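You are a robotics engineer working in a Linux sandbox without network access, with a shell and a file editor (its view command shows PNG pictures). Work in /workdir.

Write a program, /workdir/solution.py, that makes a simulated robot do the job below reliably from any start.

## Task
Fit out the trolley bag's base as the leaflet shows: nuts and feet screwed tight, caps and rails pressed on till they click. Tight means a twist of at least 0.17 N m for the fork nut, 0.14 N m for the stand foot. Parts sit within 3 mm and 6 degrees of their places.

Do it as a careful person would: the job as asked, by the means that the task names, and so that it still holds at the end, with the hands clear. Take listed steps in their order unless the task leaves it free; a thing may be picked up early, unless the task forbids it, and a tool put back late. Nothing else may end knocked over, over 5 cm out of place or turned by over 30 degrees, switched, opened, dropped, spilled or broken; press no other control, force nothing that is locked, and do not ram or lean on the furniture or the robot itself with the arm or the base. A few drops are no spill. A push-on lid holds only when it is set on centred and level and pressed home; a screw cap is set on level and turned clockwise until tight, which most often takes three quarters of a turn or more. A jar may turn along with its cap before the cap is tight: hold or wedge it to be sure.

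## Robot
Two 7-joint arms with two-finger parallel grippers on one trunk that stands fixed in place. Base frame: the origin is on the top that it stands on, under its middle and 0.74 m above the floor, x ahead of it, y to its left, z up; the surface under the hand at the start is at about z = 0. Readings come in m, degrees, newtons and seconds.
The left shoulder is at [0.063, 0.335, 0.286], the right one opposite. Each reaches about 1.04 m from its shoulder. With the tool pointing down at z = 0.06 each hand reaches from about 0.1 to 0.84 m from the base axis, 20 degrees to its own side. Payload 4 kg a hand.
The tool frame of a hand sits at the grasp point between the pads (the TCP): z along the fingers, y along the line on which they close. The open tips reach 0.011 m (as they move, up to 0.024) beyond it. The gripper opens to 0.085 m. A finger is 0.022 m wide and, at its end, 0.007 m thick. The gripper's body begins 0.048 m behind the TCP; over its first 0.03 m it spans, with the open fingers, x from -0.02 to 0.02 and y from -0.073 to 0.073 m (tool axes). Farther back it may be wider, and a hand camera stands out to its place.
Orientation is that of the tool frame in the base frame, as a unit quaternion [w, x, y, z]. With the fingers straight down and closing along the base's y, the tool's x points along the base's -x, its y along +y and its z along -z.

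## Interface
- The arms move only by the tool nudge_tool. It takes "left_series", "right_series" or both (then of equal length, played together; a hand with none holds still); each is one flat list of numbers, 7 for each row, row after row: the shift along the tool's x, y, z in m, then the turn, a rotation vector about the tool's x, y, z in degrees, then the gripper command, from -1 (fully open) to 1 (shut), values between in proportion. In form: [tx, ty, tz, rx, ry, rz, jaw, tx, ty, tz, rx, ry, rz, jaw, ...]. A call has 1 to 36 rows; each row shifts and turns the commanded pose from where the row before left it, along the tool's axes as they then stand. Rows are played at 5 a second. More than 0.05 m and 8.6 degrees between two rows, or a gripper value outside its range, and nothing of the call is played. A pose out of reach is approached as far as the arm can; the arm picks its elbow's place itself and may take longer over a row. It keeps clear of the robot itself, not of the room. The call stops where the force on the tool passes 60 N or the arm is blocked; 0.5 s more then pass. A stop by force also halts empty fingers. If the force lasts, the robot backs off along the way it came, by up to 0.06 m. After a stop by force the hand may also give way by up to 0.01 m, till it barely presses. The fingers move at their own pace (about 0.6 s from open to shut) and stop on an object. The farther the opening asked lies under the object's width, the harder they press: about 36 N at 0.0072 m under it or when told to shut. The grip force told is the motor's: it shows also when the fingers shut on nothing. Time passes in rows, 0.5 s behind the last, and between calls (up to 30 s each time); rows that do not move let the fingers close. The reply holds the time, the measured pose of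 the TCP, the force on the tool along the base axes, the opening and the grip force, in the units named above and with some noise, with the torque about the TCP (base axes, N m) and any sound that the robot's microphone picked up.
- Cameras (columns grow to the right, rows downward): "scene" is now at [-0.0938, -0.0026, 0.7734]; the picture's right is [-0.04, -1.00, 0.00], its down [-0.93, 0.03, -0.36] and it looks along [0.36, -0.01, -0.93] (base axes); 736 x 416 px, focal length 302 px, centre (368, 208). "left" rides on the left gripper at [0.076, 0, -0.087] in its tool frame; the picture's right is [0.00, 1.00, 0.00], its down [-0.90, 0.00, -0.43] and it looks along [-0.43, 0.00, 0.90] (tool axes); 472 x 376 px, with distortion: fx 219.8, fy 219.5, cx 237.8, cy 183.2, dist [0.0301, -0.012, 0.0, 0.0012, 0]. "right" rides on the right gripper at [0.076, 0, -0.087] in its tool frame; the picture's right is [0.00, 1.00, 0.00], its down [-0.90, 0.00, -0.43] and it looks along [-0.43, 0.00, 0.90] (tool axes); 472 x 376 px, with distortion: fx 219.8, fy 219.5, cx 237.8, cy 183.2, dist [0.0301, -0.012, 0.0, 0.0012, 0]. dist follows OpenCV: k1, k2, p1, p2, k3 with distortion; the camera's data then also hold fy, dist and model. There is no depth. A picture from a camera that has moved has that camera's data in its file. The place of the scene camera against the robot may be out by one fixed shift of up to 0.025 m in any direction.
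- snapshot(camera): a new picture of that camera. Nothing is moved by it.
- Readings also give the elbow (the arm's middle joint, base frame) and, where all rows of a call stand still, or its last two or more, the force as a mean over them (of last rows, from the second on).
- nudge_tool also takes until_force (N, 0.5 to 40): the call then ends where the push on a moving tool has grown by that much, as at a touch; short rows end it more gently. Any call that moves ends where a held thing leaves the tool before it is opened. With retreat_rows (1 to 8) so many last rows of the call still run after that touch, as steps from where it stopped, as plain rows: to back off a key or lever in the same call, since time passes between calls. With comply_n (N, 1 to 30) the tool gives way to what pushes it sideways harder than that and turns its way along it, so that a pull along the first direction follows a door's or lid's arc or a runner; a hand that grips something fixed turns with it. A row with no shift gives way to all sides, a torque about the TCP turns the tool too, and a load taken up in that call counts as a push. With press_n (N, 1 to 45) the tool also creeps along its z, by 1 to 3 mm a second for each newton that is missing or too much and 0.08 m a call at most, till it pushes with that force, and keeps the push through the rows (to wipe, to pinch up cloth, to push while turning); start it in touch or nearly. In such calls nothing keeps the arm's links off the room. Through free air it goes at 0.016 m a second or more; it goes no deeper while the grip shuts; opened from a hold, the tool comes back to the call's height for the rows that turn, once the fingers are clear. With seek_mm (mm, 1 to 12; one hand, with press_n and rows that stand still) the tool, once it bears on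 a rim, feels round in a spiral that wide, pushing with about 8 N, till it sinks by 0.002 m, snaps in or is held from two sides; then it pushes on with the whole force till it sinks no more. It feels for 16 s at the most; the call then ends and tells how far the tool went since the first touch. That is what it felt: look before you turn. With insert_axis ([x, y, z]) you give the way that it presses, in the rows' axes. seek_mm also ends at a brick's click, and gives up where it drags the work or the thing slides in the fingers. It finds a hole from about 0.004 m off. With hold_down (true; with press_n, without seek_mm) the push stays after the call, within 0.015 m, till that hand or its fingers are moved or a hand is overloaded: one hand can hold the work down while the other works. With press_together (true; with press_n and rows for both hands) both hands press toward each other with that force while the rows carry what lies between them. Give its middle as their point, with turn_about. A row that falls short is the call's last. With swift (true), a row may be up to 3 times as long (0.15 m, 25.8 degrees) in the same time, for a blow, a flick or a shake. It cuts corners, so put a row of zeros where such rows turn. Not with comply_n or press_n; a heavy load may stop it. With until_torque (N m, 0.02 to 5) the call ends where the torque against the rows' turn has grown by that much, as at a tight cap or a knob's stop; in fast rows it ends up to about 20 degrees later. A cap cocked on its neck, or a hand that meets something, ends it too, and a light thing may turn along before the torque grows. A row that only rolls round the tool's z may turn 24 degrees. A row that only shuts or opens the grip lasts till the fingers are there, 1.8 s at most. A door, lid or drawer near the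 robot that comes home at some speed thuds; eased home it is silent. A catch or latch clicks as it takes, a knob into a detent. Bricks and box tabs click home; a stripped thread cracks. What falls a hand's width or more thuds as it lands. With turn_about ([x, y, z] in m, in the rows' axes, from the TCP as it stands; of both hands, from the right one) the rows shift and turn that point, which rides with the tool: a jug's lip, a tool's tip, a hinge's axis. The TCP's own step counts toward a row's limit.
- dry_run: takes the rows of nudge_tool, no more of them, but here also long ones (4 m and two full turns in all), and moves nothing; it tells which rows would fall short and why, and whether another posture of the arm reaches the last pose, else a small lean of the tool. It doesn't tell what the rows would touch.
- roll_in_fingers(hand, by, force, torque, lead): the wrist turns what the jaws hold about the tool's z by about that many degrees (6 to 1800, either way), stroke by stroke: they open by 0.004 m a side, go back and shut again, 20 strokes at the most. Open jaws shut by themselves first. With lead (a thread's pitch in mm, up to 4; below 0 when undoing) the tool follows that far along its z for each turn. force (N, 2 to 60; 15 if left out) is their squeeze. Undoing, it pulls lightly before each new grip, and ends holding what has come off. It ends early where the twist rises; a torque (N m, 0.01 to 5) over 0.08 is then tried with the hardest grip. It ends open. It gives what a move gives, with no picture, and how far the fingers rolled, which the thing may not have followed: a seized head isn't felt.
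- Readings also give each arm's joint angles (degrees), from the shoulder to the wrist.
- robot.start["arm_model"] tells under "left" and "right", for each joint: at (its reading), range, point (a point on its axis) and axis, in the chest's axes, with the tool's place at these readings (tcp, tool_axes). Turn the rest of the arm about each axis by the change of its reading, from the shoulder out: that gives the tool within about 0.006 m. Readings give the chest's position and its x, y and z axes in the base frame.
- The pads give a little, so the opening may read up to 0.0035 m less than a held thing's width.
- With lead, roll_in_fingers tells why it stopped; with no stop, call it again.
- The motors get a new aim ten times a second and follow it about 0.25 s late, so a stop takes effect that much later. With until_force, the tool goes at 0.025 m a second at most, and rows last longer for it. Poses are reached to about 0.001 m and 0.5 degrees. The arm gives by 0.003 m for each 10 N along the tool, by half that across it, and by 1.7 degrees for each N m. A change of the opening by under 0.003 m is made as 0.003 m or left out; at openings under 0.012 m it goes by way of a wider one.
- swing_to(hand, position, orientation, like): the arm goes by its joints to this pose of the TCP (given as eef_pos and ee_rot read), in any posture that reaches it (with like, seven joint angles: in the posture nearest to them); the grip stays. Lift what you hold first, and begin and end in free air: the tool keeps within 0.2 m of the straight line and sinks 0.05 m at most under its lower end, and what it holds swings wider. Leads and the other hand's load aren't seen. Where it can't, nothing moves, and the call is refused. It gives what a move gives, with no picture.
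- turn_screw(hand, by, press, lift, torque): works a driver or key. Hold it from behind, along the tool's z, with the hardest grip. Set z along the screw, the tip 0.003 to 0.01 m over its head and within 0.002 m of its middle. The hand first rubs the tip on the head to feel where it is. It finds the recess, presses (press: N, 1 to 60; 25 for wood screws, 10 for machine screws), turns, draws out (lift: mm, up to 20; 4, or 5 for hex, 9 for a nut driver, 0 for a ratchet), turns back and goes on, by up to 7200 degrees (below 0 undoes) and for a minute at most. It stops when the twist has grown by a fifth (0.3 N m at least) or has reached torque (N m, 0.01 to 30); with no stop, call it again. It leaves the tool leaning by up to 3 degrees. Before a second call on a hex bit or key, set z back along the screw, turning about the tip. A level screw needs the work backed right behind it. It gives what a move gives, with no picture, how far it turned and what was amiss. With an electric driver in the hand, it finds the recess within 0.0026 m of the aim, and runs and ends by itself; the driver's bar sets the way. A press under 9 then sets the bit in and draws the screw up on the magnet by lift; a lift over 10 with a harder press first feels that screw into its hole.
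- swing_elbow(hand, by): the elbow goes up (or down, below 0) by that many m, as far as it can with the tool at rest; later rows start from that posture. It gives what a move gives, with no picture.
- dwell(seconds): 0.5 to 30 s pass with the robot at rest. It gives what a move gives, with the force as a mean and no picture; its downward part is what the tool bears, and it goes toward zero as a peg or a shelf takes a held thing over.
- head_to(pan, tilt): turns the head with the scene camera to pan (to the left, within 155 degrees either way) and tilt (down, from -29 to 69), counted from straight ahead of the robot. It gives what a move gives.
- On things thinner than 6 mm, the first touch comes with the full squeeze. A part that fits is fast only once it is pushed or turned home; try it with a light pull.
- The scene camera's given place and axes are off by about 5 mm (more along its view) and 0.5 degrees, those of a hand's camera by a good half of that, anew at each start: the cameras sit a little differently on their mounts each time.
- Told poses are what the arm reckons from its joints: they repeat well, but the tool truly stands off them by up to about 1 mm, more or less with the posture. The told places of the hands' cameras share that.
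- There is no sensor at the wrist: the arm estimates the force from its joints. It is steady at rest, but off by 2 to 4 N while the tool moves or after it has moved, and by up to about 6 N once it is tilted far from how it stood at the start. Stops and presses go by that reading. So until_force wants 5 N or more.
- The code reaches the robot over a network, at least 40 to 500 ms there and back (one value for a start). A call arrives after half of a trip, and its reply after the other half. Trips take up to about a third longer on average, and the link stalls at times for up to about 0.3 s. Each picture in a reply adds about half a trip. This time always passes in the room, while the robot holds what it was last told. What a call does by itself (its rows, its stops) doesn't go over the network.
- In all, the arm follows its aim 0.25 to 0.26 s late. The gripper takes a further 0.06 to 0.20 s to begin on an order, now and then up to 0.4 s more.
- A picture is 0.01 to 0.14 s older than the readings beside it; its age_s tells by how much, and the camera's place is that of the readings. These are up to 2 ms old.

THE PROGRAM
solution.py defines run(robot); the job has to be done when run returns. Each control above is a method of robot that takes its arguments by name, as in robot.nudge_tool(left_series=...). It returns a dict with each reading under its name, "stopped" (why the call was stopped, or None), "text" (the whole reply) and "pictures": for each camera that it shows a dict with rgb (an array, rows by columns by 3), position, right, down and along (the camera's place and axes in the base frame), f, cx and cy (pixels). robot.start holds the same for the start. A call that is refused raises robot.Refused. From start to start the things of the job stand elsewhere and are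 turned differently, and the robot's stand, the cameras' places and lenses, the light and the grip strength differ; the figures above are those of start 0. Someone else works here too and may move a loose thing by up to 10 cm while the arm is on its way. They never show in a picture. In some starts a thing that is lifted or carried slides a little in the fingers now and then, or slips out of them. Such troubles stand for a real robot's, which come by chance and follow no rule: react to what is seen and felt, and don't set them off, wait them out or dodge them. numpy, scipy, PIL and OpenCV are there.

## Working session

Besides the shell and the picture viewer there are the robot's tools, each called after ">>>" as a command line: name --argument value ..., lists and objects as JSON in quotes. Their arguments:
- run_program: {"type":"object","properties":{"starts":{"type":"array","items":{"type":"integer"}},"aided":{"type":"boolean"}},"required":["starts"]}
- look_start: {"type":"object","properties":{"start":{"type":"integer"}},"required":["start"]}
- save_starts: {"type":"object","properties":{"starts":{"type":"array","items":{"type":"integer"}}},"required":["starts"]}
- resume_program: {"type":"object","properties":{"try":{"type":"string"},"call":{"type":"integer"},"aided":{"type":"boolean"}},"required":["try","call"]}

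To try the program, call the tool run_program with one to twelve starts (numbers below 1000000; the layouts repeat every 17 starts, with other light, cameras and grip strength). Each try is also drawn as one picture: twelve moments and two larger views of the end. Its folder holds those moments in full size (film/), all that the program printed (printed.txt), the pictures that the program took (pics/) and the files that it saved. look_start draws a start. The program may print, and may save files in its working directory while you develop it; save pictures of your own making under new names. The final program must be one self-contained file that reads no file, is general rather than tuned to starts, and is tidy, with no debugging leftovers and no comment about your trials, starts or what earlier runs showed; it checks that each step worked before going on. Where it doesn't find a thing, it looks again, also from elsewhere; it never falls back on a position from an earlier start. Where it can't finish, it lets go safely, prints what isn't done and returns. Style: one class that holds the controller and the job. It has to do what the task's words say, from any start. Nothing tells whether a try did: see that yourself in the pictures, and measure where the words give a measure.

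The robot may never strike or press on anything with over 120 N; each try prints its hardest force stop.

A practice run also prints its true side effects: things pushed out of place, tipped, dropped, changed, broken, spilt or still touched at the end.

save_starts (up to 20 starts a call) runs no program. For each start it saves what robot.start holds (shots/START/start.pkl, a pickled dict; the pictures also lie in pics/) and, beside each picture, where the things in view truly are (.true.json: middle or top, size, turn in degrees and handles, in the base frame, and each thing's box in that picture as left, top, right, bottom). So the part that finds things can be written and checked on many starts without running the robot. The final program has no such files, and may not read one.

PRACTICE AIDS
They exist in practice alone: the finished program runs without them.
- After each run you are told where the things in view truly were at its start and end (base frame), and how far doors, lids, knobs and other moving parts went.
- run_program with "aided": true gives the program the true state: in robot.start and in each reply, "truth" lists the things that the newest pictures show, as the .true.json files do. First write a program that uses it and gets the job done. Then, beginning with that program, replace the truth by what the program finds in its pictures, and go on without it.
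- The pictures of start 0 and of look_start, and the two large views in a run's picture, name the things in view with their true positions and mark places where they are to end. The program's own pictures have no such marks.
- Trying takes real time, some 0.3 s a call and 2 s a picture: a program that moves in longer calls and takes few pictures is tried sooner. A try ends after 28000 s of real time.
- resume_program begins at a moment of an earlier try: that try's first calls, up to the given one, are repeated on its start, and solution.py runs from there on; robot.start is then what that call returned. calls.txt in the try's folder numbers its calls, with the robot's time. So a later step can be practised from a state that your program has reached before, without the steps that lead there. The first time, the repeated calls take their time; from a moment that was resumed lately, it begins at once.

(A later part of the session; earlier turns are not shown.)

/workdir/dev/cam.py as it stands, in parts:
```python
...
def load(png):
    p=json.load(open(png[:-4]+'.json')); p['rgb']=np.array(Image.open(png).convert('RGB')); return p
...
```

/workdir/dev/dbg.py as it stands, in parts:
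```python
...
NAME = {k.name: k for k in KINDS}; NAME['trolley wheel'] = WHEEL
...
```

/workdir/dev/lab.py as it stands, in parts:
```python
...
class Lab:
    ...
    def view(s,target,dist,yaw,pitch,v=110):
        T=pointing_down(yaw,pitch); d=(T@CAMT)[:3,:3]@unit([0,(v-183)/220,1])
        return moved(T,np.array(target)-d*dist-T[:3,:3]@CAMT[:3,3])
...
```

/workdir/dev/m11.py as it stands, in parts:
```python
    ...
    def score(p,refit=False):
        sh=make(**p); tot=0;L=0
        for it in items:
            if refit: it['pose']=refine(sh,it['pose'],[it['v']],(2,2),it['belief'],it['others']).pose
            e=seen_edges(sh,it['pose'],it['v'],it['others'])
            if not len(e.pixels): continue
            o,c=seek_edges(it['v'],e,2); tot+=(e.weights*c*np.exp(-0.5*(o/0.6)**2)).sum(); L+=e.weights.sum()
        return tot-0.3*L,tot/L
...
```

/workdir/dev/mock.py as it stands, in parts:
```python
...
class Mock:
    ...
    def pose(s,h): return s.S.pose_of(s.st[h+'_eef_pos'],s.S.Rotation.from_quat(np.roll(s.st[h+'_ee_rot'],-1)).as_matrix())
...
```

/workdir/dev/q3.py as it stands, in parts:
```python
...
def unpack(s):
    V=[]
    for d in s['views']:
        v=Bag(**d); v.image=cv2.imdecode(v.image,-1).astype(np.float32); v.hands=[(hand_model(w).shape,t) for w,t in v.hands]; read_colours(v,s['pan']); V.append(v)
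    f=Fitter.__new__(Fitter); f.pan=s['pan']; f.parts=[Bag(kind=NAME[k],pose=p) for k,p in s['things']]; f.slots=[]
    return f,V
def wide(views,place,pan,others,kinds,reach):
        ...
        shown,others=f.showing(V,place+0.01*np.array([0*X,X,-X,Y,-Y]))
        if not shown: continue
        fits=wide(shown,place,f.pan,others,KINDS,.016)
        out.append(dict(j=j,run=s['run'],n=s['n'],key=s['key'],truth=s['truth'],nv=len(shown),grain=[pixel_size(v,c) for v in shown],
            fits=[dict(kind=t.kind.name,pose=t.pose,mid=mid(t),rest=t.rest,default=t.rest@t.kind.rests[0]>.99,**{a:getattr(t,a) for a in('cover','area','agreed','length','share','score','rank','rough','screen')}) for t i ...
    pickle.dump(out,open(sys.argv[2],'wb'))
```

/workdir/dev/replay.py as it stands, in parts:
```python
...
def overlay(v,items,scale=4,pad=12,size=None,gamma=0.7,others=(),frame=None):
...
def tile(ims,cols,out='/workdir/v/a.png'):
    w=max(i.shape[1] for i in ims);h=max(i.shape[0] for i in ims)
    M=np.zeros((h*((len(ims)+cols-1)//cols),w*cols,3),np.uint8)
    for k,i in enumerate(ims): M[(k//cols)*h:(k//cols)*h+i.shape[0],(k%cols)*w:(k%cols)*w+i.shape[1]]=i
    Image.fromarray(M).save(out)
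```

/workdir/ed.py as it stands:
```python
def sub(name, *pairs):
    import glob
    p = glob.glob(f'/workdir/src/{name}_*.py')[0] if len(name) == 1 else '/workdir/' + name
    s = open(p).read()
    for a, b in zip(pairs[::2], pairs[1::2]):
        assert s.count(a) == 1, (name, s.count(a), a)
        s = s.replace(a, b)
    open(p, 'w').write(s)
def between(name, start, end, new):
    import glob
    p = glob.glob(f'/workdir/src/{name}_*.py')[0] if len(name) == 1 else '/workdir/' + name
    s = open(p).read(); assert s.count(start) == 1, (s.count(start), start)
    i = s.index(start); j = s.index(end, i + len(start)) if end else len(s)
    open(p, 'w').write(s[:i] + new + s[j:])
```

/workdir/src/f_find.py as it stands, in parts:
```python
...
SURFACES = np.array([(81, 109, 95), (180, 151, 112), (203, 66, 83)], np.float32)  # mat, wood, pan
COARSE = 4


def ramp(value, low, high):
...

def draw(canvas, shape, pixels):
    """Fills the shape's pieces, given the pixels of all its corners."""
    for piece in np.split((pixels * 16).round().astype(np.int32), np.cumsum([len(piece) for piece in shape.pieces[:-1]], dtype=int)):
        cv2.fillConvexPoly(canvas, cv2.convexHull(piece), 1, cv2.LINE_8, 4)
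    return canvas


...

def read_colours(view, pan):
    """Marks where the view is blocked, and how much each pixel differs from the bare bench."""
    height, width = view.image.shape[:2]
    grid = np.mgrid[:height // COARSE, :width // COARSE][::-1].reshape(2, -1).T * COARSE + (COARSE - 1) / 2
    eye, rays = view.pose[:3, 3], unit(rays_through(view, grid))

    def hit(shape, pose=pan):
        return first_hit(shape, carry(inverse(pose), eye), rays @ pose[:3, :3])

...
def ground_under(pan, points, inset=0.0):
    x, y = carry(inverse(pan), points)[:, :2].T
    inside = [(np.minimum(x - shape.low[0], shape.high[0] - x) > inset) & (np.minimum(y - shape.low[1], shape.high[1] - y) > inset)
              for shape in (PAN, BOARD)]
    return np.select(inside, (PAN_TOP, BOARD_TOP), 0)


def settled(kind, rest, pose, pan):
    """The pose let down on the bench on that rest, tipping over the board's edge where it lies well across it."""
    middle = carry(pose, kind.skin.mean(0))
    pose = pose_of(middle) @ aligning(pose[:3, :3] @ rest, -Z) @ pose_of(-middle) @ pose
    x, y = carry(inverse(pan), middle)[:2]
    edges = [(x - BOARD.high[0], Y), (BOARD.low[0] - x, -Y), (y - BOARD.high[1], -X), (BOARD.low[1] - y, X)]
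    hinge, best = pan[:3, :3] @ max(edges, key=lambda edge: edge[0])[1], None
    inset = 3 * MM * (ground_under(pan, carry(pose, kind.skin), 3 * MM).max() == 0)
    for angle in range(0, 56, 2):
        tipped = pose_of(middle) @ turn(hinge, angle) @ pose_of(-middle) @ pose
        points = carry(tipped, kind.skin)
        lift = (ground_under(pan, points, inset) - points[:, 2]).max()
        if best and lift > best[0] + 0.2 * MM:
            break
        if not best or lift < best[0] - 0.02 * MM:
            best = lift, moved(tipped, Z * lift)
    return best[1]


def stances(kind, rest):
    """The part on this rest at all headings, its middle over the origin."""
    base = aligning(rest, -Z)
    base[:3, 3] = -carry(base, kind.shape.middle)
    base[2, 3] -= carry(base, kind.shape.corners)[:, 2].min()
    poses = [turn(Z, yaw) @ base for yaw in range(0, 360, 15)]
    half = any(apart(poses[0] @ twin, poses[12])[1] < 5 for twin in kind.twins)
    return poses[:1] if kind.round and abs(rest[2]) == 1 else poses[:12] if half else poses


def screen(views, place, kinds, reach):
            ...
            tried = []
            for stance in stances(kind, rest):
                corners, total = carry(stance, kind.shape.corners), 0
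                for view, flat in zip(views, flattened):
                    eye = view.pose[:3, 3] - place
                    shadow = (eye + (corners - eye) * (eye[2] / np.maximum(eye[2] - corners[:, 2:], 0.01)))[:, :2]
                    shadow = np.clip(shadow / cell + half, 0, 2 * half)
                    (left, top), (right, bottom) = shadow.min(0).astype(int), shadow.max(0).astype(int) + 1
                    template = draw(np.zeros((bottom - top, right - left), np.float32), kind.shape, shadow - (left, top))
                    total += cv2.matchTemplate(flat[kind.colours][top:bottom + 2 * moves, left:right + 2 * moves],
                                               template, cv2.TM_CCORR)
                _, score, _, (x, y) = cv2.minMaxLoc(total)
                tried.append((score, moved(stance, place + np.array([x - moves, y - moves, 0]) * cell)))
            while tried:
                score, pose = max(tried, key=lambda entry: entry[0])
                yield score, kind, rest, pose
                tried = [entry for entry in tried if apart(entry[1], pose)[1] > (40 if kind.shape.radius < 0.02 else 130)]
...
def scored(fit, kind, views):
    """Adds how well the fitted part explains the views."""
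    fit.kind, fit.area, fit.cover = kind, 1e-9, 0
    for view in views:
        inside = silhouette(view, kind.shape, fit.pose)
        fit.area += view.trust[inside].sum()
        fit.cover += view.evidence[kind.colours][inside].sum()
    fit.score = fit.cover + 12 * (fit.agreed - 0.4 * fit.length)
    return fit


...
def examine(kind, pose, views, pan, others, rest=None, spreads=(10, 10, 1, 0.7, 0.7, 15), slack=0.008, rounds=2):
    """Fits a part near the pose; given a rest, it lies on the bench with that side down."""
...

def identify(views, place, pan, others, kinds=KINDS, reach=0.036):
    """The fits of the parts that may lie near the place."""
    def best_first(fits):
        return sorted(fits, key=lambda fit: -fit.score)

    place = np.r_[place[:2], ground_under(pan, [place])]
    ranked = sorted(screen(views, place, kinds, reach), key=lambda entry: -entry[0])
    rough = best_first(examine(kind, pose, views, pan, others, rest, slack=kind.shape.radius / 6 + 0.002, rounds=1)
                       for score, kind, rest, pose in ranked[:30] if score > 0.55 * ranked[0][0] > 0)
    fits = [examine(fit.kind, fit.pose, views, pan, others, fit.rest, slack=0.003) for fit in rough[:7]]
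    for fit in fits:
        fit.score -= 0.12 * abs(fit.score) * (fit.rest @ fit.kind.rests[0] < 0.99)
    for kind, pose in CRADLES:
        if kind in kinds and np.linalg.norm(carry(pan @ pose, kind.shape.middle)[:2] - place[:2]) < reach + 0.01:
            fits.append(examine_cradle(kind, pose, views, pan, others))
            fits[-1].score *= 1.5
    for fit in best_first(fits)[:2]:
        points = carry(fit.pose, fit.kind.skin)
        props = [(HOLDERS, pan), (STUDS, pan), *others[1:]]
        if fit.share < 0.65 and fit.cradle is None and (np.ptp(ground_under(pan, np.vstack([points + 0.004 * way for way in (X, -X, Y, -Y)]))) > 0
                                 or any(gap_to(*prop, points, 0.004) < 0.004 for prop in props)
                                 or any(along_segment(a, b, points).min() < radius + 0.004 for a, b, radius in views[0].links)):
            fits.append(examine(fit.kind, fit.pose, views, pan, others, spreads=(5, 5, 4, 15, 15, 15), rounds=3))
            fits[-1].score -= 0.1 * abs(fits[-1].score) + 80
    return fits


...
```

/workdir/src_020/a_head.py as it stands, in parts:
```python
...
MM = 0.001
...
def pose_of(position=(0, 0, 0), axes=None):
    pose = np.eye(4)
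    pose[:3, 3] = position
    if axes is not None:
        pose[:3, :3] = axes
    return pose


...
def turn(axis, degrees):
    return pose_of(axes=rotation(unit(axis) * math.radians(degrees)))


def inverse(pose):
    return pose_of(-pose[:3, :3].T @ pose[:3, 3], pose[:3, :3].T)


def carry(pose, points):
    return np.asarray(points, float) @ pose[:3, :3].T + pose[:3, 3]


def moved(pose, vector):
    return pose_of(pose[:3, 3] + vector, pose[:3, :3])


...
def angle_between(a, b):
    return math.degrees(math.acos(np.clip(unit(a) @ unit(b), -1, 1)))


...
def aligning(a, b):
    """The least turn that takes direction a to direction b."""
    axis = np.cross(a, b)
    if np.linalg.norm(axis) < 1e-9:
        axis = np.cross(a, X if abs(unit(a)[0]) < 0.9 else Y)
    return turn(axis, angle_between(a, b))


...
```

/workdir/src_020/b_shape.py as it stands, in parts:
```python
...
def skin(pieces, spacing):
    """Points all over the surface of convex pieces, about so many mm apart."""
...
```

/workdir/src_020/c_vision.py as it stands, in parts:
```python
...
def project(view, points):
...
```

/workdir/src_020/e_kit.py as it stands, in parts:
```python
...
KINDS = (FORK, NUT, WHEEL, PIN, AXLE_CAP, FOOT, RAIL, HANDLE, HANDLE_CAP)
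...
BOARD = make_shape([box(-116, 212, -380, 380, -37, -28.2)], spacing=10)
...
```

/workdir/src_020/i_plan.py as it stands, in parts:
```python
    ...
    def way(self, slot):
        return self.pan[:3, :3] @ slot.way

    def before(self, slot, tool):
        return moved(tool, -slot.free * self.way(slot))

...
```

```bash
cd /workdir && cat > dev/q4.py <<'E'
import pickle,numpy as np,collections,sys,glob
R=[r for f in sorted(glob.glob('/workdir/data/f[0-9]*.pkl')) for r in pickle.load(open(f,'rb'))]
def tilt(t): return np.degrees(np.arccos(np.clip(t['pose'][2,2],-1,1)))
def good(r,t):
    T=r['truth']; return t['kind'] in T['name'] and abs(tilt(t)-T['tilt'])<14 and np.linalg.norm(t['mid']-T['centre'])<.0045
def d(t): return f"{t['kind'][-6:]} t{tilt(t):.0f} c{t['cover']:.0f}/{t['area']:.0f} e{t['share']:.2f} L{t['length']:.0f} r{t['rank']}"
def ev(score,show=False):
    bad=collections.Counter(); none=0
    for r in R:
        if not r['fits']: continue
        b=max(r['fits'],key=lambda t:score(t,r)); G=[t for t in r['fits'] if good(r,t)]
        if not good(r,b):
            if G: bad[r['key']]+=1
            else: none+=1
            if show: print(r['j'],r['run'],r['n'],r['key'],r['truth']['tilt'],r['nv'],np.round(np.array(r['grain'])*1000,1),'GOT',d(b),f"{np.linalg.norm(b['mid']-r['truth']['centre'])*1000:.0f}mm",'TRUE',G and d(max(G,key=lambda t:score(t,r))))
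    return sum(bad.values()),none,dict(bad)
if __name__=='__main__':
    print(len(R),ev(lambda t,r:t['score']-.12*abs(t['score'])*(not t['default']),True))
    for a in (12,20,30,45,70):
        for b in (.3,.4,.5,.6):
            print(a,b,[ev(lambda t,r:(s:=t['cover']+a*(t['agreed']-b*t['length']))-p*abs(s)*(not t['default']))[0] for p in (0,.05,.12)],end=' | ')
        print()
E
python3 dev/q4.py | tr -d "'"
```

```text
12 020_start20 32 (skid rail, side) 90 2 [0.9 1.1] GOT d rail t1 c3831/5292 e0.52 L325 r1 2mm TRUE d rail t89 c4019/5078 e0.63 L311 r0
32 020_start20 542 (skid rail, side) 90 2 [0.9 1.1] GOT d rail t1 c3102/3938 e0.56 L358 r1 1mm TRUE d rail t89 c3041/3849 e0.75 L306 r0
102 020_start30 176 (skid rail, side) 90 2 [0.8 1. ] GOT d rail t1 c4787/6362 e0.50 L448 r1 2mm TRUE d rail t90 c5176/6206 e0.64 L276 r0
106 020_start30 459 (skid rail, side) 90 2 [0.8 1.1] GOT d rail t1 c3198/4046 e0.64 L353 r1 1mm TRUE d rail t90 c3398/3854 e0.79 L277 r0
110 020_start30 572 (skid rail, side) 90 2 [0.8 1.1] GOT d rail t1 c3616/4133 e0.70 L368 r1 0mm TRUE d rail t90 c3652/3974 e0.83 L292 r0
134 020_start33 121 (fork nut, side) 90 2 [0.8 1.2] GOT rk nut t49 c477/1283 e0.52 L140 r2 1mm TRUE rk nut t90 c561/1037 e0.46 L135 r1
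218 016_start3 32 (skid rail, side) 90 2 [0.9 1.1] GOT d rail t1 c3693/5189 e0.57 L324 r1 1mm TRUE d rail t89 c3845/4987 e0.67 L313 r0
238 016_start5 135 (fork nut, tilt) 43 2 [0.8 1.1] GOT rk nut t50 c582/1043 e0.64 L124 r0 5mm TRUE []
29 020_start20 437 (stand foot, side) 93 1 [1.1] GOT d foot t93 c841/1474 e0.45 L104 r0 7mm TRUE []
35 020_start20 627 (skid rail, side) 90 2 [0.9 1.1] GOT d rail t0 c2982/3884 e0.64 L335 r1 1mm TRUE d rail t90 c3139/3737 e0.79 L247 r0
63 020_start26 147 (fork nut, flip) 180 2 [0.8 1.1] GOT rk nut t0 c1202/1554 e0.71 L155 r4 2mm TRUE rk nut t180 c1199/1518 e0.69 L235 r0
83 020_start28 151 (fork nut, up) 0 2 [0.8 1.1] GOT rk nut t180 c377/1231 e0.47 L175 r16 3mm TRUE []
93 020_start29 138 (fork nut, up) 0 1 [1.1] GOT rk nut t0 c309/376 e0.58 L39 r2 9mm TRUE []
105 020_start30 385 (skid rail, side) 90 2 [0.8 1.1] GOT d rail t1 c2832/3979 e0.51 L368 r1 3mm TRUE d rail t90 c3016/3882 e0.59 L295 r0
109 020_start30 563 (skid rail, side) 90 2 [0.9 1.1] GOT d rail t1 c3670/4079 e0.68 L367 r1 1mm TRUE d rail t90 c3629/3919 e0.80 L278 r0
115 020_start30 678 (skid rail, side) 90 2 [0.8 1.1] GOT d rail t1 c3570/4184 e0.67 L368 r1 2mm TRUE d rail t90 c3605/4037 e0.83 L293 r0
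129 020_start32 99 (fork nut, up) 0 2 [0.8 1.1] GOT rk nut t46 c962/1352 e0.52 L126 r4 7mm TRUE rk nut t11 c861/1515 e0.48 L149 r7
177 016_start10 420 (skid rail, lean) 10 2 [0.8 1.1] GOT d rail t1 c3034/3699 e0.57 L347 r0 9mm TRUE []
199 016_start16 461 (axle cap, flip) 180 1 [0.7] GOT d foot t93 c1607/3350 e0.40 L151 r0 24mm TRUE []
215 016_start2 535 (grab handle, lean) 8 2 [0.8 1.1] GOT handle t1 c4567/5738 e0.45 L526 r0 10mm TRUE []
239 016_start5 142 (fork nut, tilt) 43 2 [0.8 1.1] GOT rk nut t52 c630/966 e0.61 L127 r0 5mm TRUE []
269 016_start7 516 (skid rail, lean) 11 2 [0.8 1.1] GOT d rail t94 c3141/4372 e0.59 L384 r0 3mm TRUE []
283 016_start9 119 (fork nut, flip) 180 2 [0.8 1.2] GOT rk nut t0 c623/1362 e0.81 L141 r0 3mm TRUE []
287 016_start9 337 (fork nut, side) 90 2 [0.9 1.2] GOT le cap t90 c842/947 e0.84 L153 r0 22mm TRUE []
311 019_start3 32 (skid rail, side) 90 2 [0.9 1.1] GOT d rail t2 c3854/5384 e0.59 L329 r1 1mm TRUE d rail t89 c4027/5169 e0.71 L316 r0
323 (14, 11, {(skid rail, side): 11, (fork nut, side): 1, (fork nut, flip): 1, (fork nut, up): 1})
12 0.3 [6, 5, 14] | 12 0.4 [4, 4, 14] | 12 0.5 [4, 4, 9] | 12 0.6 [4, 5, 8] | 
20 0.3 [8, 5, 11] | 20 0.4 [6, 4, 8] | 20 0.5 [6, 5, 7] | 20 0.6 [6, 6, 6] | 
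30 0.3 [9, 6, 11] | 30 0.4 [7, 6, 8] | 30 0.5 [7, 6, 7] | 30 0.6 [8, 8, 8] | 
45 0.3 [9, 7, 11] | 45 0.4 [8, 8, 8] | 45 0.5 [8, 8, 7] | 45 0.6 [8, 8, 8] | 
70 0.3 [9, 9, 11] | 70 0.4 [8, 8, 7] | 70 0.5 [8, 8, 7] | 70 0.6 [8, 8, 9] | 
```

```bash
cd /workdir && cat > dev/q5.py <<'E'
import sys; ids=[int(a) for a in sys.argv[2:]]; D=sys.argv[1]; __name__='x'
exec(open('/workdir/dev/q3.py').read()); exec(open('/workdir/dev/q4.py').read())
S=[s for d in D.split(',') for s in pickle.load(open(d,'rb'))]; ims=[]
for j in ids:
    s=S[j]; r=next(r for r in R if r['j']==j); f,V=unpack(s); b=max(r['fits'],key=lambda t:t['score']-.04*abs(t['score'])*(not t['default'])); k=NAME[s['truth']['name']]
    fr=[(k.shape,pose_of(s['truth']['centre'])@pose_of(-k.shape.middle)),(NAME[b['kind']].shape,b['pose'])]
    for v in (V[0],V[-1]):
        im=overlay(v,[(NAME[b['kind']].shape,b['pose'])],size=230,frame=fr); cv2.putText(im,str(j),(3,14),0,.5,(255,255,0),1); ims.append(im)
    ims.append(overlay(V[-1],[],size=230,frame=fr))
tile(ims,6)
E
python3 dev/q5.py data/a.pkl,data/b.pkl 63 283 83 129 93 134 287 238 177 269
```

```text
(no output)
```

View /workdir/v/a.png

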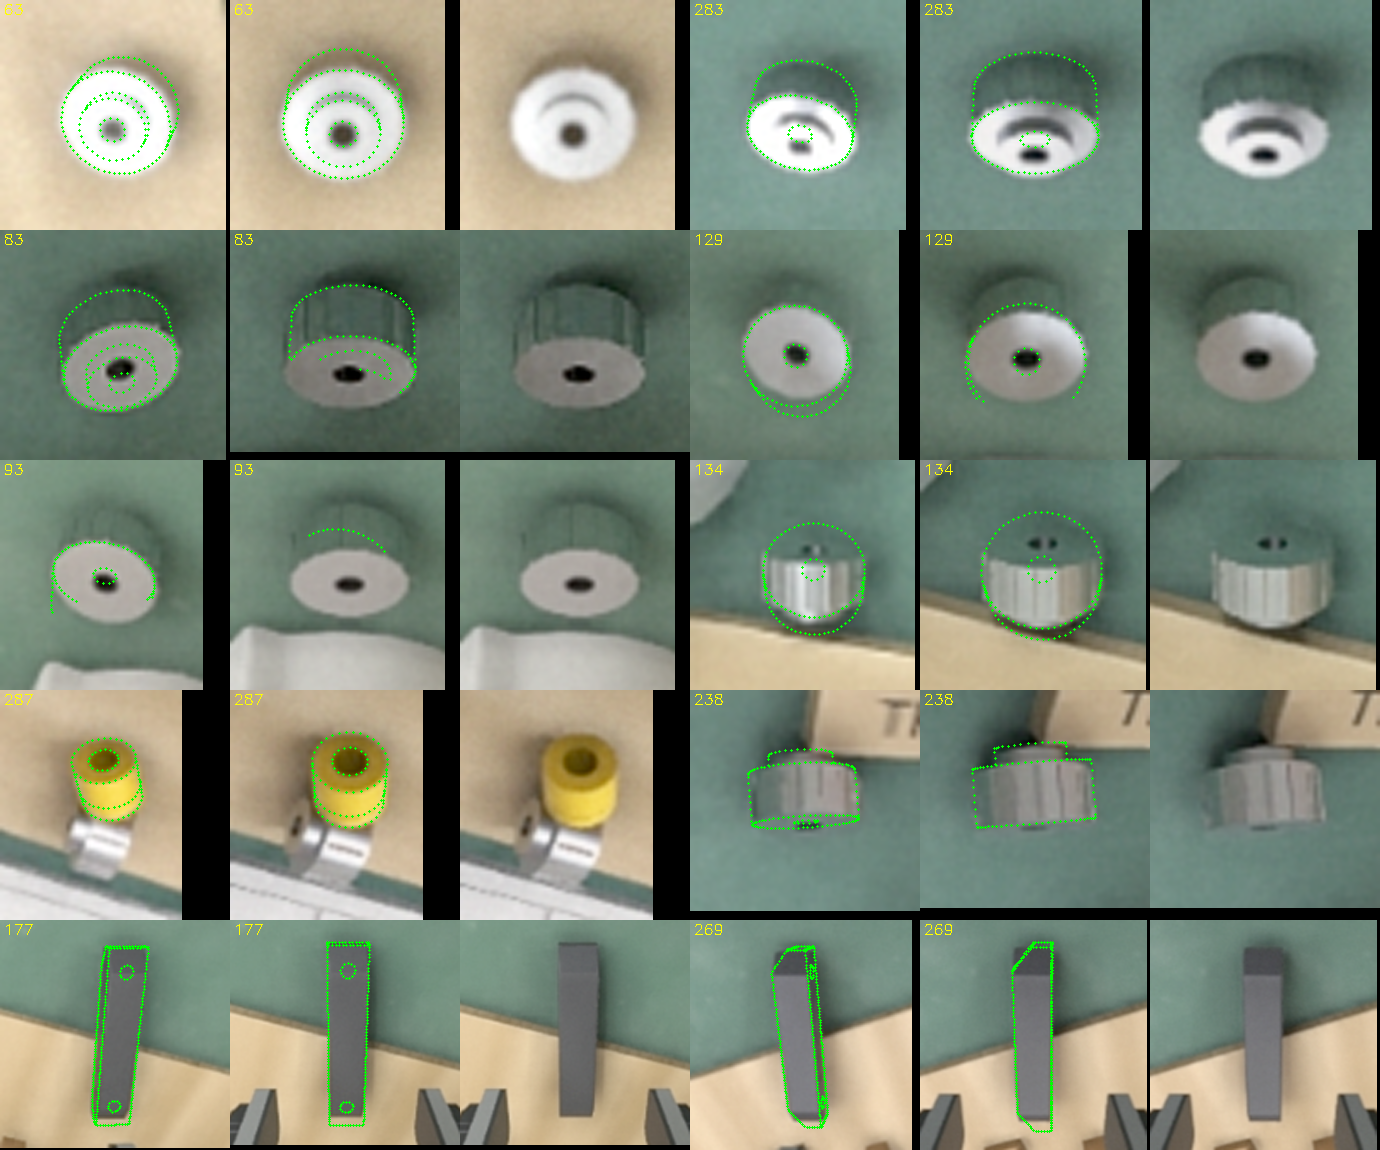

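```bash
cd /workdir && python3 - <<'E'
from ed import *
between('f','def draw(','def read_colours','''def draw(canvas, shape, pixels, chosen=None):
    """Fills the shape's pieces, given the pixels of all its corners; or only what the chosen corners span."""
    ends = np.cumsum([len(piece) for piece in shape.pieces[:-1]], dtype=int)
    for index in np.split(np.arange(len(pixels)), ends) if chosen is None else [chosen]:
        cv2.fillConvexPoly(canvas, cv2.convexHull((pixels[index] * 16).round().astype(np.int32)), 1, cv2.LINE_8, 4)
    return canvas


def silhouette(view, shape, pose):
    canvas, corners = np.zeros(view.image.shape[:2], np.uint8), carry(pose, shape.corners)
    if ((corners - view.pose[:3, 3]) @ view.pose[:3, 2]).max() > 0.02:
        draw(canvas, shape, project(view, corners))
    return canvas > 0


def imprint(size, kind, pixels, heights):
    """How plainly the part shows in each pixel: a shiny part's walls mirror the bench, so only its top is sure to."""
    canvas = draw(np.zeros(size, np.float32), kind.shape, pixels)
    if kind.colours != "shiny":
        return canvas
    return draw(canvas * WALL, kind.shape, pixels, heights > heights.max() - 0.3 * np.ptp(heights))


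''')
sub('f','COARSE = 4\n','COARSE = 4\nWALL = 0.5\n',
'''template = draw(np.zeros((bottom - top, right - left), np.float32), kind.shape, shadow - (left, top))''',
'''template = imprint((bottom - top, right - left), kind, shadow - (left, top), corners[:, 2])''',
'''        inside = silhouette(view, kind.shape, fit.pose)
        fit.area += view.trust[inside].sum()
        fit.cover += view.evidence[kind.colours][inside].sum()
''','''        plain, evidence = imprint(view.trust.shape, kind, project(view, corners), corners[:, 2]), view.evidence[kind.colours]
        fit.area += (plain * view.trust).sum()
        fit.cover += (evidence * np.where(evidence > 0, plain > 0, plain))[plain > 0].sum()
''','''    fit.kind, fit.area, fit.cover = kind, 1e-9, 0
''','''    fit.kind, fit.area, fit.cover, corners = kind, 1e-9, 0, carry(fit.pose, kind.shape.corners)
''','''    fits = [examine(fit.kind, fit.pose, views, pan, others, fit.rest, slack=0.003) for fit in rough[:7]]
    for fit in fits:
        fit.score -= 0.12 *''','''    distinct = [fit for rank, fit in enumerate(rough) if not any(same_lie(fit, better) for better in rough[:rank])]
    fits = [examine(fit.kind, fit.pose, views, pan, others, fit.rest, slack=0.003) for fit in distinct[:8]]
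    for fit in fits:
        fit.score -= 0.04 *''',
'''def identify(''','''def middle_of(part):
    return carry(part.pose, part.kind.shape.middle)


def same_lie(a, b):
    """Whether two fits show the same kind of part lying in the same way."""
    return (a.kind is b.kind and np.linalg.norm(middle_of(a) - middle_of(b)) < 3 * MM
            and np.einsum("ij,kij->k", a.pose[:3, :3], (b.pose @ b.kind.twins)[:, :3, :3]).max() > 2.9)


def identify(''')
s=open('dev/q3.py').read()
s=s.replace("fits=wide(shown,place,f.pan,others,KINDS,.016)","fits=identify(shown,place,f.pan,others,KINDS,.016)")
s=s.replace("default=t.rest@t.kind.rests[0]>.99","default=t.rest is None or t.rest@t.kind.rests[0]>.99").replace("getattr(t,a)","getattr(t,a,0)")
s=s.replace("if not shown: continue","if not shown or (len(sys.argv)>4 and not any(a in s['key'][0] for a in sys.argv[4].split(','))): continue")
s=s.replace("if __name__=='__main__':","if __name__=='__main__':\n    exec(os.environ.get('X',''))")
open('dev/q3.py','w').write(s)
s=open('dev/q4.py').read()
s=s[:s.index("if __name__")]+"""if __name__=='__main__':
    print(len(R),ev(lambda t,r:t['score'],len(sys.argv)>1))
    M=[]
    for r in R:
        G=[t['score'] for t in r['fits'] if good(r,t)]; B=[t['score'] for t in r['fits'] if not(t['kind'] in r['truth']['name'] and abs(tilt(t)-r['truth']['tilt'])<25)]
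        if G and B: M.append((max(G)-max(B))/max(G))
    print('margins',np.percentile(M,[2,5,10,25,50]).round(2))
"""
open('dev/q4.py','w').write(s)
E
cat > bench.sh <<'E'
#!/bin/sh
export OMP_NUM_THREADS=1 OPENBLAS_NUM_THREADS=1
D=${D:-data/a.pkl,data/b.pkl}
python3 dev/q3.py $D data/f0.pkl 0/2 $1 & python3 dev/q3.py $D data/f1.pkl 1/2 $1; wait; python3 dev/q4.py $2 | tr -d "'"
E
chmod +x bench.sh; time ./bench.sh a,e,o s
```

```text
134 020_start33 121 (fork nut, side) 90 2 [0.8 1.2] GOT rk nut t180 c552/1027 e0.46 L201 r0 6mm TRUE rk nut t90 c601/822 e0.46 L135 r0
188 016_start16 74 (fork nut, tilt) 53 2 [0.8 1.2] GOT rk nut t70 c1438/926 e0.76 L148 r0 4mm TRUE rk nut t49 c1370/892 e0.48 L151 r0
192 016_start16 133 (fork nut, side) 90 2 [0.8 1.3] GOT rk nut t86 c789/840 e0.74 L132 r0 8mm TRUE rk nut t90 c777/818 e0.62 L140 r0
238 016_start5 135 (fork nut, tilt) 43 2 [0.8 1.1] GOT rk nut t49 c624/736 e0.70 L144 r0 5mm TRUE []
29 020_start20 437 (stand foot, side) 93 1 [1.1] GOT d foot t93 c841/1474 e0.45 L104 r0 7mm TRUE []
109 020_start30 563 (skid rail, side) 90 2 [0.9 1.1] GOT d rail t1 c3670/4079 e0.68 L367 r0 1mm TRUE d rail t90 c3629/3919 e0.80 L278 r0
177 016_start10 420 (skid rail, lean) 10 2 [0.8 1.1] GOT d rail t169 c3104/4415 e0.60 L345 r0 2mm TRUE []
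195 016_start16 354 (axle cap, side) 82 2 [0.8 1.1] GOT le cap t101 c718/966 e0.34 L144 r0 1mm TRUE le cap t69 c640/1001 e0.31 L127 r0
199 016_start16 461 (axle cap, flip) 180 1 [0.7] GOT d foot t93 c1607/3350 e0.40 L151 r0 24mm TRUE []
215 016_start2 535 (grab handle, lean) 8 2 [0.8 1.1] GOT handle t1 c4567/5738 e0.45 L526 r0 10mm TRUE []
239 016_start5 142 (fork nut, tilt) 43 2 [0.8 1.1] GOT rk nut t52 c653/736 e0.61 L127 r0 5mm TRUE rk nut t52 c648/711 e0.65 L119 r0
269 016_start7 516 (skid rail, lean) 11 2 [0.8 1.1] GOT d rail t94 c3141/4372 e0.59 L384 r0 3mm TRUE []
287 016_start9 337 (fork nut, side) 90 2 [0.9 1.2] GOT le cap t90 c842/947 e0.84 L153 r0 22mm TRUE []
323 (6, 7, {(fork nut, side): 2, (fork nut, tilt): 2, (skid rail, side): 1, (axle cap, side): 1})
margins [0.03 0.06 0.08 0.14 0.22]
real	2m29.979s
user	4m56.187s
sys	0m0.678s
```

```bash
cd /workdir && sed -i 's/for fit in best_first(fits)\[:2\]:/for fit in best_first(fits)[:4]:/' src/f_find.py && sed -i "s/'rank','rough','screen')/'rank','cradle')/" dev/q3.py && ./bench.sh a,e,o s | cut -c1-150; cat > dev/q6.py <<'E'
__name__='x'; exec(open('/workdir/dev/q4.py').read())
def mk(k,a,b,p,fp):
    def sc(t,r):
        s=t['cover']*(1+k*(t['share']-.6))+a*(t['agreed']-b*t['length'])
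        if t['cradle'] is not None: return s*1.5
        if t['rest'] is None: return s-fp*abs(s)-80
        return s-p*abs(s)*(not t['default'])
    return sc
def margins(sc):
    M=[]
    for r in R:
        G=[sc(t,r) for t in r['fits'] if good(r,t)]; B=[sc(t,r) for t in r['fits'] if not(t['kind'] in r['truth']['name'] and abs(tilt(t)-r['truth']['tilt'])<25)]
        if G and B: M.append((max(G)-max(B))/abs(max(G)))
    M=np.array(M); return f"{(M<0).sum()}/{(M<.05).sum()}/{(M<.1).sum()}"
for k in (0,.5,1,1.5):
    for a,b in ((6,.4),(12,.4),(12,.55),(20,.4),(20,.55)):
        print(k,a,b,[(ev(mk(k,a,b,p,.1))[0],margins(mk(k,a,b,p,.1))) for p in (0,.04,.08)])
E
python3 dev/q6.py | tr -d "'"
```

```text
134 020_start33 121 (fork nut, side) 90 2 [0.8 1.2] GOT rk nut t180 c552/1027 e0.46 L201 r0 6mm TRUE rk nut t90 c601/822 e0.46 L135 r0
188 016_start16 74 (fork nut, tilt) 53 2 [0.8 1.2] GOT rk nut t70 c1438/926 e0.76 L148 r0 4mm TRUE rk nut t49 c1370/892 e0.48 L151 r0
192 016_start16 133 (fork nut, side) 90 2 [0.8 1.3] GOT rk nut t86 c789/840 e0.74 L132 r0 8mm TRUE rk nut t90 c777/818 e0.62 L140 r0
238 016_start5 135 (fork nut, tilt) 43 2 [0.8 1.1] GOT rk nut t49 c624/736 e0.70 L144 r0 5mm TRUE []
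29 020_start20 437 (stand foot, side) 93 1 [1.1] GOT d foot t93 c841/1474 e0.45 L104 r0 7mm TRUE []
109 020_start30 563 (skid rail, side) 90 2 [0.9 1.1] GOT d rail t1 c3670/4079 e0.68 L367 r0 1mm TRUE d rail t90 c3629/3919 e0.80 L278 r0
177 016_start10 420 (skid rail, lean) 10 2 [0.8 1.1] GOT d rail t169 c3104/4415 e0.60 L345 r0 2mm TRUE []
195 016_start16 354 (axle cap, side) 82 2 [0.8 1.1] GOT le cap t101 c718/966 e0.34 L144 r0 1mm TRUE le cap t69 c640/1001 e0.31 L127 r0
199 016_start16 461 (axle cap, flip) 180 1 [0.7] GOT d foot t93 c1607/3350 e0.40 L151 r0 24mm TRUE []
215 016_start2 535 (grab handle, lean) 8 2 [0.8 1.1] GOT handle t1 c4567/5738 e0.45 L526 r0 10mm TRUE []
239 016_start5 142 (fork nut, tilt) 43 2 [0.8 1.1] GOT rk nut t52 c653/736 e0.61 L127 r0 5mm TRUE rk nut t52 c648/711 e0.65 L119 r0
269 016_start7 516 (skid rail, lean) 11 2 [0.8 1.1] GOT d rail t94 c3141/4372 e0.59 L384 r0 3mm TRUE []
287 016_start9 337 (fork nut, side) 90 2 [0.9 1.2] GOT le cap t90 c842/947 e0.84 L153 r0 22mm TRUE []
323 (6, 7, {(fork nut, side): 2, (fork nut, tilt): 2, (skid rail, side): 1, (axle cap, side): 1})
margins [0.03 0.06 0.08 0.13 0.21]
0 6 0.4 [(6, 5/48/116), (5, 4/21/79), (10, 8/24/43)]
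0 12 0.4 [(7, 5/24/65), (6, 3/10/48), (9, 6/15/27)]
0 12 0.55 [(5, 2/10/35), (5, 2/8/22), (8, 5/10/20)]
0 20 0.4 [(9, 5/13/48), (7, 3/9/34), (8, 4/10/24)]
0 20 0.55 [(7, 3/6/16), (7, 3/7/11), (9, 5/8/13)]
0.5 6 0.4 [(4, 3/20/66), (4, 2/9/42), (8, 5/12/25)]
0.5 12 0.4 [(5, 1/14/48), (5, 1/8/28), (6, 2/10/24)]
0.5 12 0.55 [(6, 2/6/24), (7, 3/6/16), (7, 3/9/14)]
0.5 20 0.4 [(7, 3/11/41), (7, 3/9/21), (8, 4/8/20)]
0.5 20 0.55 [(8, 4/5/15), (8, 4/6/10), (9, 5/7/11)]
1 6 0.4 [(4, 1/12/45), (5, 1/7/22), (6, 2/10/19)]
1 12 0.4 [(8, 4/10/36), (8, 4/7/20), (8, 4/9/18)]
1 12 0.55 [(9, 4/6/16), (10, 5/6/11), (10, 5/7/12)]
1 20 0.4 [(7, 3/10/31), (7, 3/8/18), (7, 3/8/17)]
1 20 0.55 [(9, 4/6/12), (9, 4/7/8), (9, 5/7/10)]
1.5 6 0.4 [(6, 2/11/30), (7, 3/7/17), (7, 3/9/13)]
1.5 12 0.4 [(9, 5/10/28), (9, 5/7/15), (9, 5/8/13)]
1.5 12 0.55 [(9, 4/7/13), (10, 5/7/9), (10, 5/8/10)]
1.5 20 0.4 [(8, 5/12/26), (8, 5/8/16), (8, 5/10/14)]
1.5 20 0.55 [(9, 4/6/12), (9, 4/6/8), (9, 5/7/9)]
```

```bash
cd /workdir && python3 - <<'E'
from ed import *
between('f','def settled(','def stances','''def settled(kind, rest, pose, pan):
    """The pose let down on the bench on that rest. It tips over the board's edge where its middle lies beyond that,
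    or nearly so if it was tipped before."""
    middle, down = carry(pose, kind.skin.mean(0)), pose[:3, :3] @ rest
    pose = pose_of(middle) @ aligning(down, -Z) @ pose_of(-middle) @ pose
    x, y = carry(inverse(pan), middle)[:2]
    edges = [(x - BOARD.high[0], Y), (BOARD.low[0] - x, -Y), (y - BOARD.high[1], -X), (BOARD.low[1] - y, X)]
    hinge, best = pan[:3, :3] @ max(edges, key=lambda edge: edge[0])[1], None
    middle = middle + np.cross(hinge, Z) * 0.25 * kind.shape.radius * (angle_between(down, -Z) > 3)
    inset = 3 * MM * (ground_under(pan, carry(pose, kind.skin), 3 * MM).max() == 0)
    for angle in range(0, 56, 2):
        tipped = pose_of(middle) @ turn(hinge, angle) @ pose_of(-middle) @ pose
        points = carry(tipped, kind.skin)
        lift = (ground_under(pan, points, inset) - points[:, 2]).max()
        if best and lift > best[0] + 0.2 * MM:
            break
        if not best or lift < best[0] - 0.02 * MM:
            best = lift, moved(tipped, Z * lift)
    return best[1]


def straddles(pan, points, margin=0.0):
    """Whether the points lie over an edge of the board or the pan, or that near to one."""
    return np.ptp(ground_under(pan, np.vstack([points + margin * way for way in (X, -X, Y, -Y)]))) > 0


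''')
between('f','    rough = best_first(examine','    distinct =','''    rough = best_first(examine(kind, pose @ turn(Y, tip), views, pan, others, rest, slack=kind.shape.radius / 6 + 0.002, rounds=1)
                       for score, kind, rest, pose in ranked[:30] if score > 0.55 * ranked[0][0] > 0
                       for tip in (0, 5)[:1 + (kind.shape.radius > 0.03 and straddles(pan, carry(pose, kind.skin)))])
''')
sub('f','(np.ptp(ground_under(pan, np.vstack([points + 0.004 * way for way in (X, -X, Y, -Y)]))) > 0\n','(straddles(pan, points, 0.004)\n',
'fit.score = fit.cover + 12','fit.score = fit.cover * (0.7 + 0.5 * fit.share) + 12','best_first(fits)[:4]','best_first(fits)[:3]',
'pose @ turn(Y, tip)','pose @ turn(np.cross(rest, X + Y + Z), tip)')
E
time ./bench.sh a,e,o s | cut -c1-150
```

```text
134 020_start33 121 (fork nut, side) 90 2 [0.8 1.2] GOT rk nut t180 c552/1027 e0.46 L201 r0 6mm TRUE rk nut t90 c601/822 e0.46 L135 r0
136 020_start33 158 (fork nut, side) 90 1 [0.8] GOT rk nut t94 c460/548 e0.64 L67 r0 5mm TRUE rk nut t88 c459/558 e0.50 L73 r0
188 016_start16 74 (fork nut, tilt) 53 2 [0.8 1.2] GOT rk nut t70 c1438/926 e0.76 L148 r0 4mm TRUE rk nut t49 c1370/892 e0.48 L151 r0
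192 016_start16 133 (fork nut, side) 90 2 [0.8 1.3] GOT rk nut t86 c789/840 e0.74 L132 r0 8mm TRUE rk nut t90 c777/818 e0.62 L140 r0
238 016_start5 135 (fork nut, tilt) 43 2 [0.8 1.1] GOT rk nut t49 c624/736 e0.70 L144 r0 5mm TRUE []
264 016_start7 270 (axle pin, side) 95 2 [0.9 1.1] GOT le pin t85 c160/1386 e0.40 L151 r0 8mm TRUE []
29 020_start20 437 (stand foot, side) 93 1 [1.1] GOT d foot t93 c882/1447 e0.36 L97 r0 12mm TRUE []
41 020_start21 338 (axle pin, side) 95 2 [0.8 1. ] GOT le pin t93 c-160/1297 e0.40 L217 r0 7mm TRUE []
195 016_start16 354 (axle cap, side) 82 2 [0.8 1.1] GOT le cap t60 c411/1046 e0.50 L132 r0 5mm TRUE le cap t90 c461/916 e0.25 L138 r0
199 016_start16 461 (axle cap, flip) 180 1 [0.7] GOT d foot t104 c1531/3240 e0.53 L129 r0 27mm TRUE []
239 016_start5 142 (fork nut, tilt) 43 2 [0.8 1.1] GOT rk nut t52 c653/736 e0.61 L127 r0 5mm TRUE rk nut t49 c649/702 e0.64 L120 r0
265 016_start7 309 (axle pin, side) 95 2 [0.9 1.1] GOT le pin t91 c207/1382 e0.34 L160 r0 6mm TRUE []
287 016_start9 337 (fork nut, side) 90 2 [0.9 1.2] GOT le cap t90 c842/947 e0.84 L153 r0 22mm TRUE []
323 (6, 7, {(fork nut, side): 3, (fork nut, tilt): 2, (axle cap, side): 1})
margins [0.04 0.07 0.1  0.17 0.26]
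real	2m57.420s
user	5m39.511s
sys	0m0.680s
```

```bash
cd /workdir && sed -i "s/key=lambda t:t\['score'\]-.04\*abs(t\['score'\])\*(not t\['default'\])/key=lambda t:t['score']/" dev/q5.py && python3 dev/q5.py data/a.pkl,data/b.pkl 136 188 192 238 264 41 265 195 29 199
```

```text
(no output)
```

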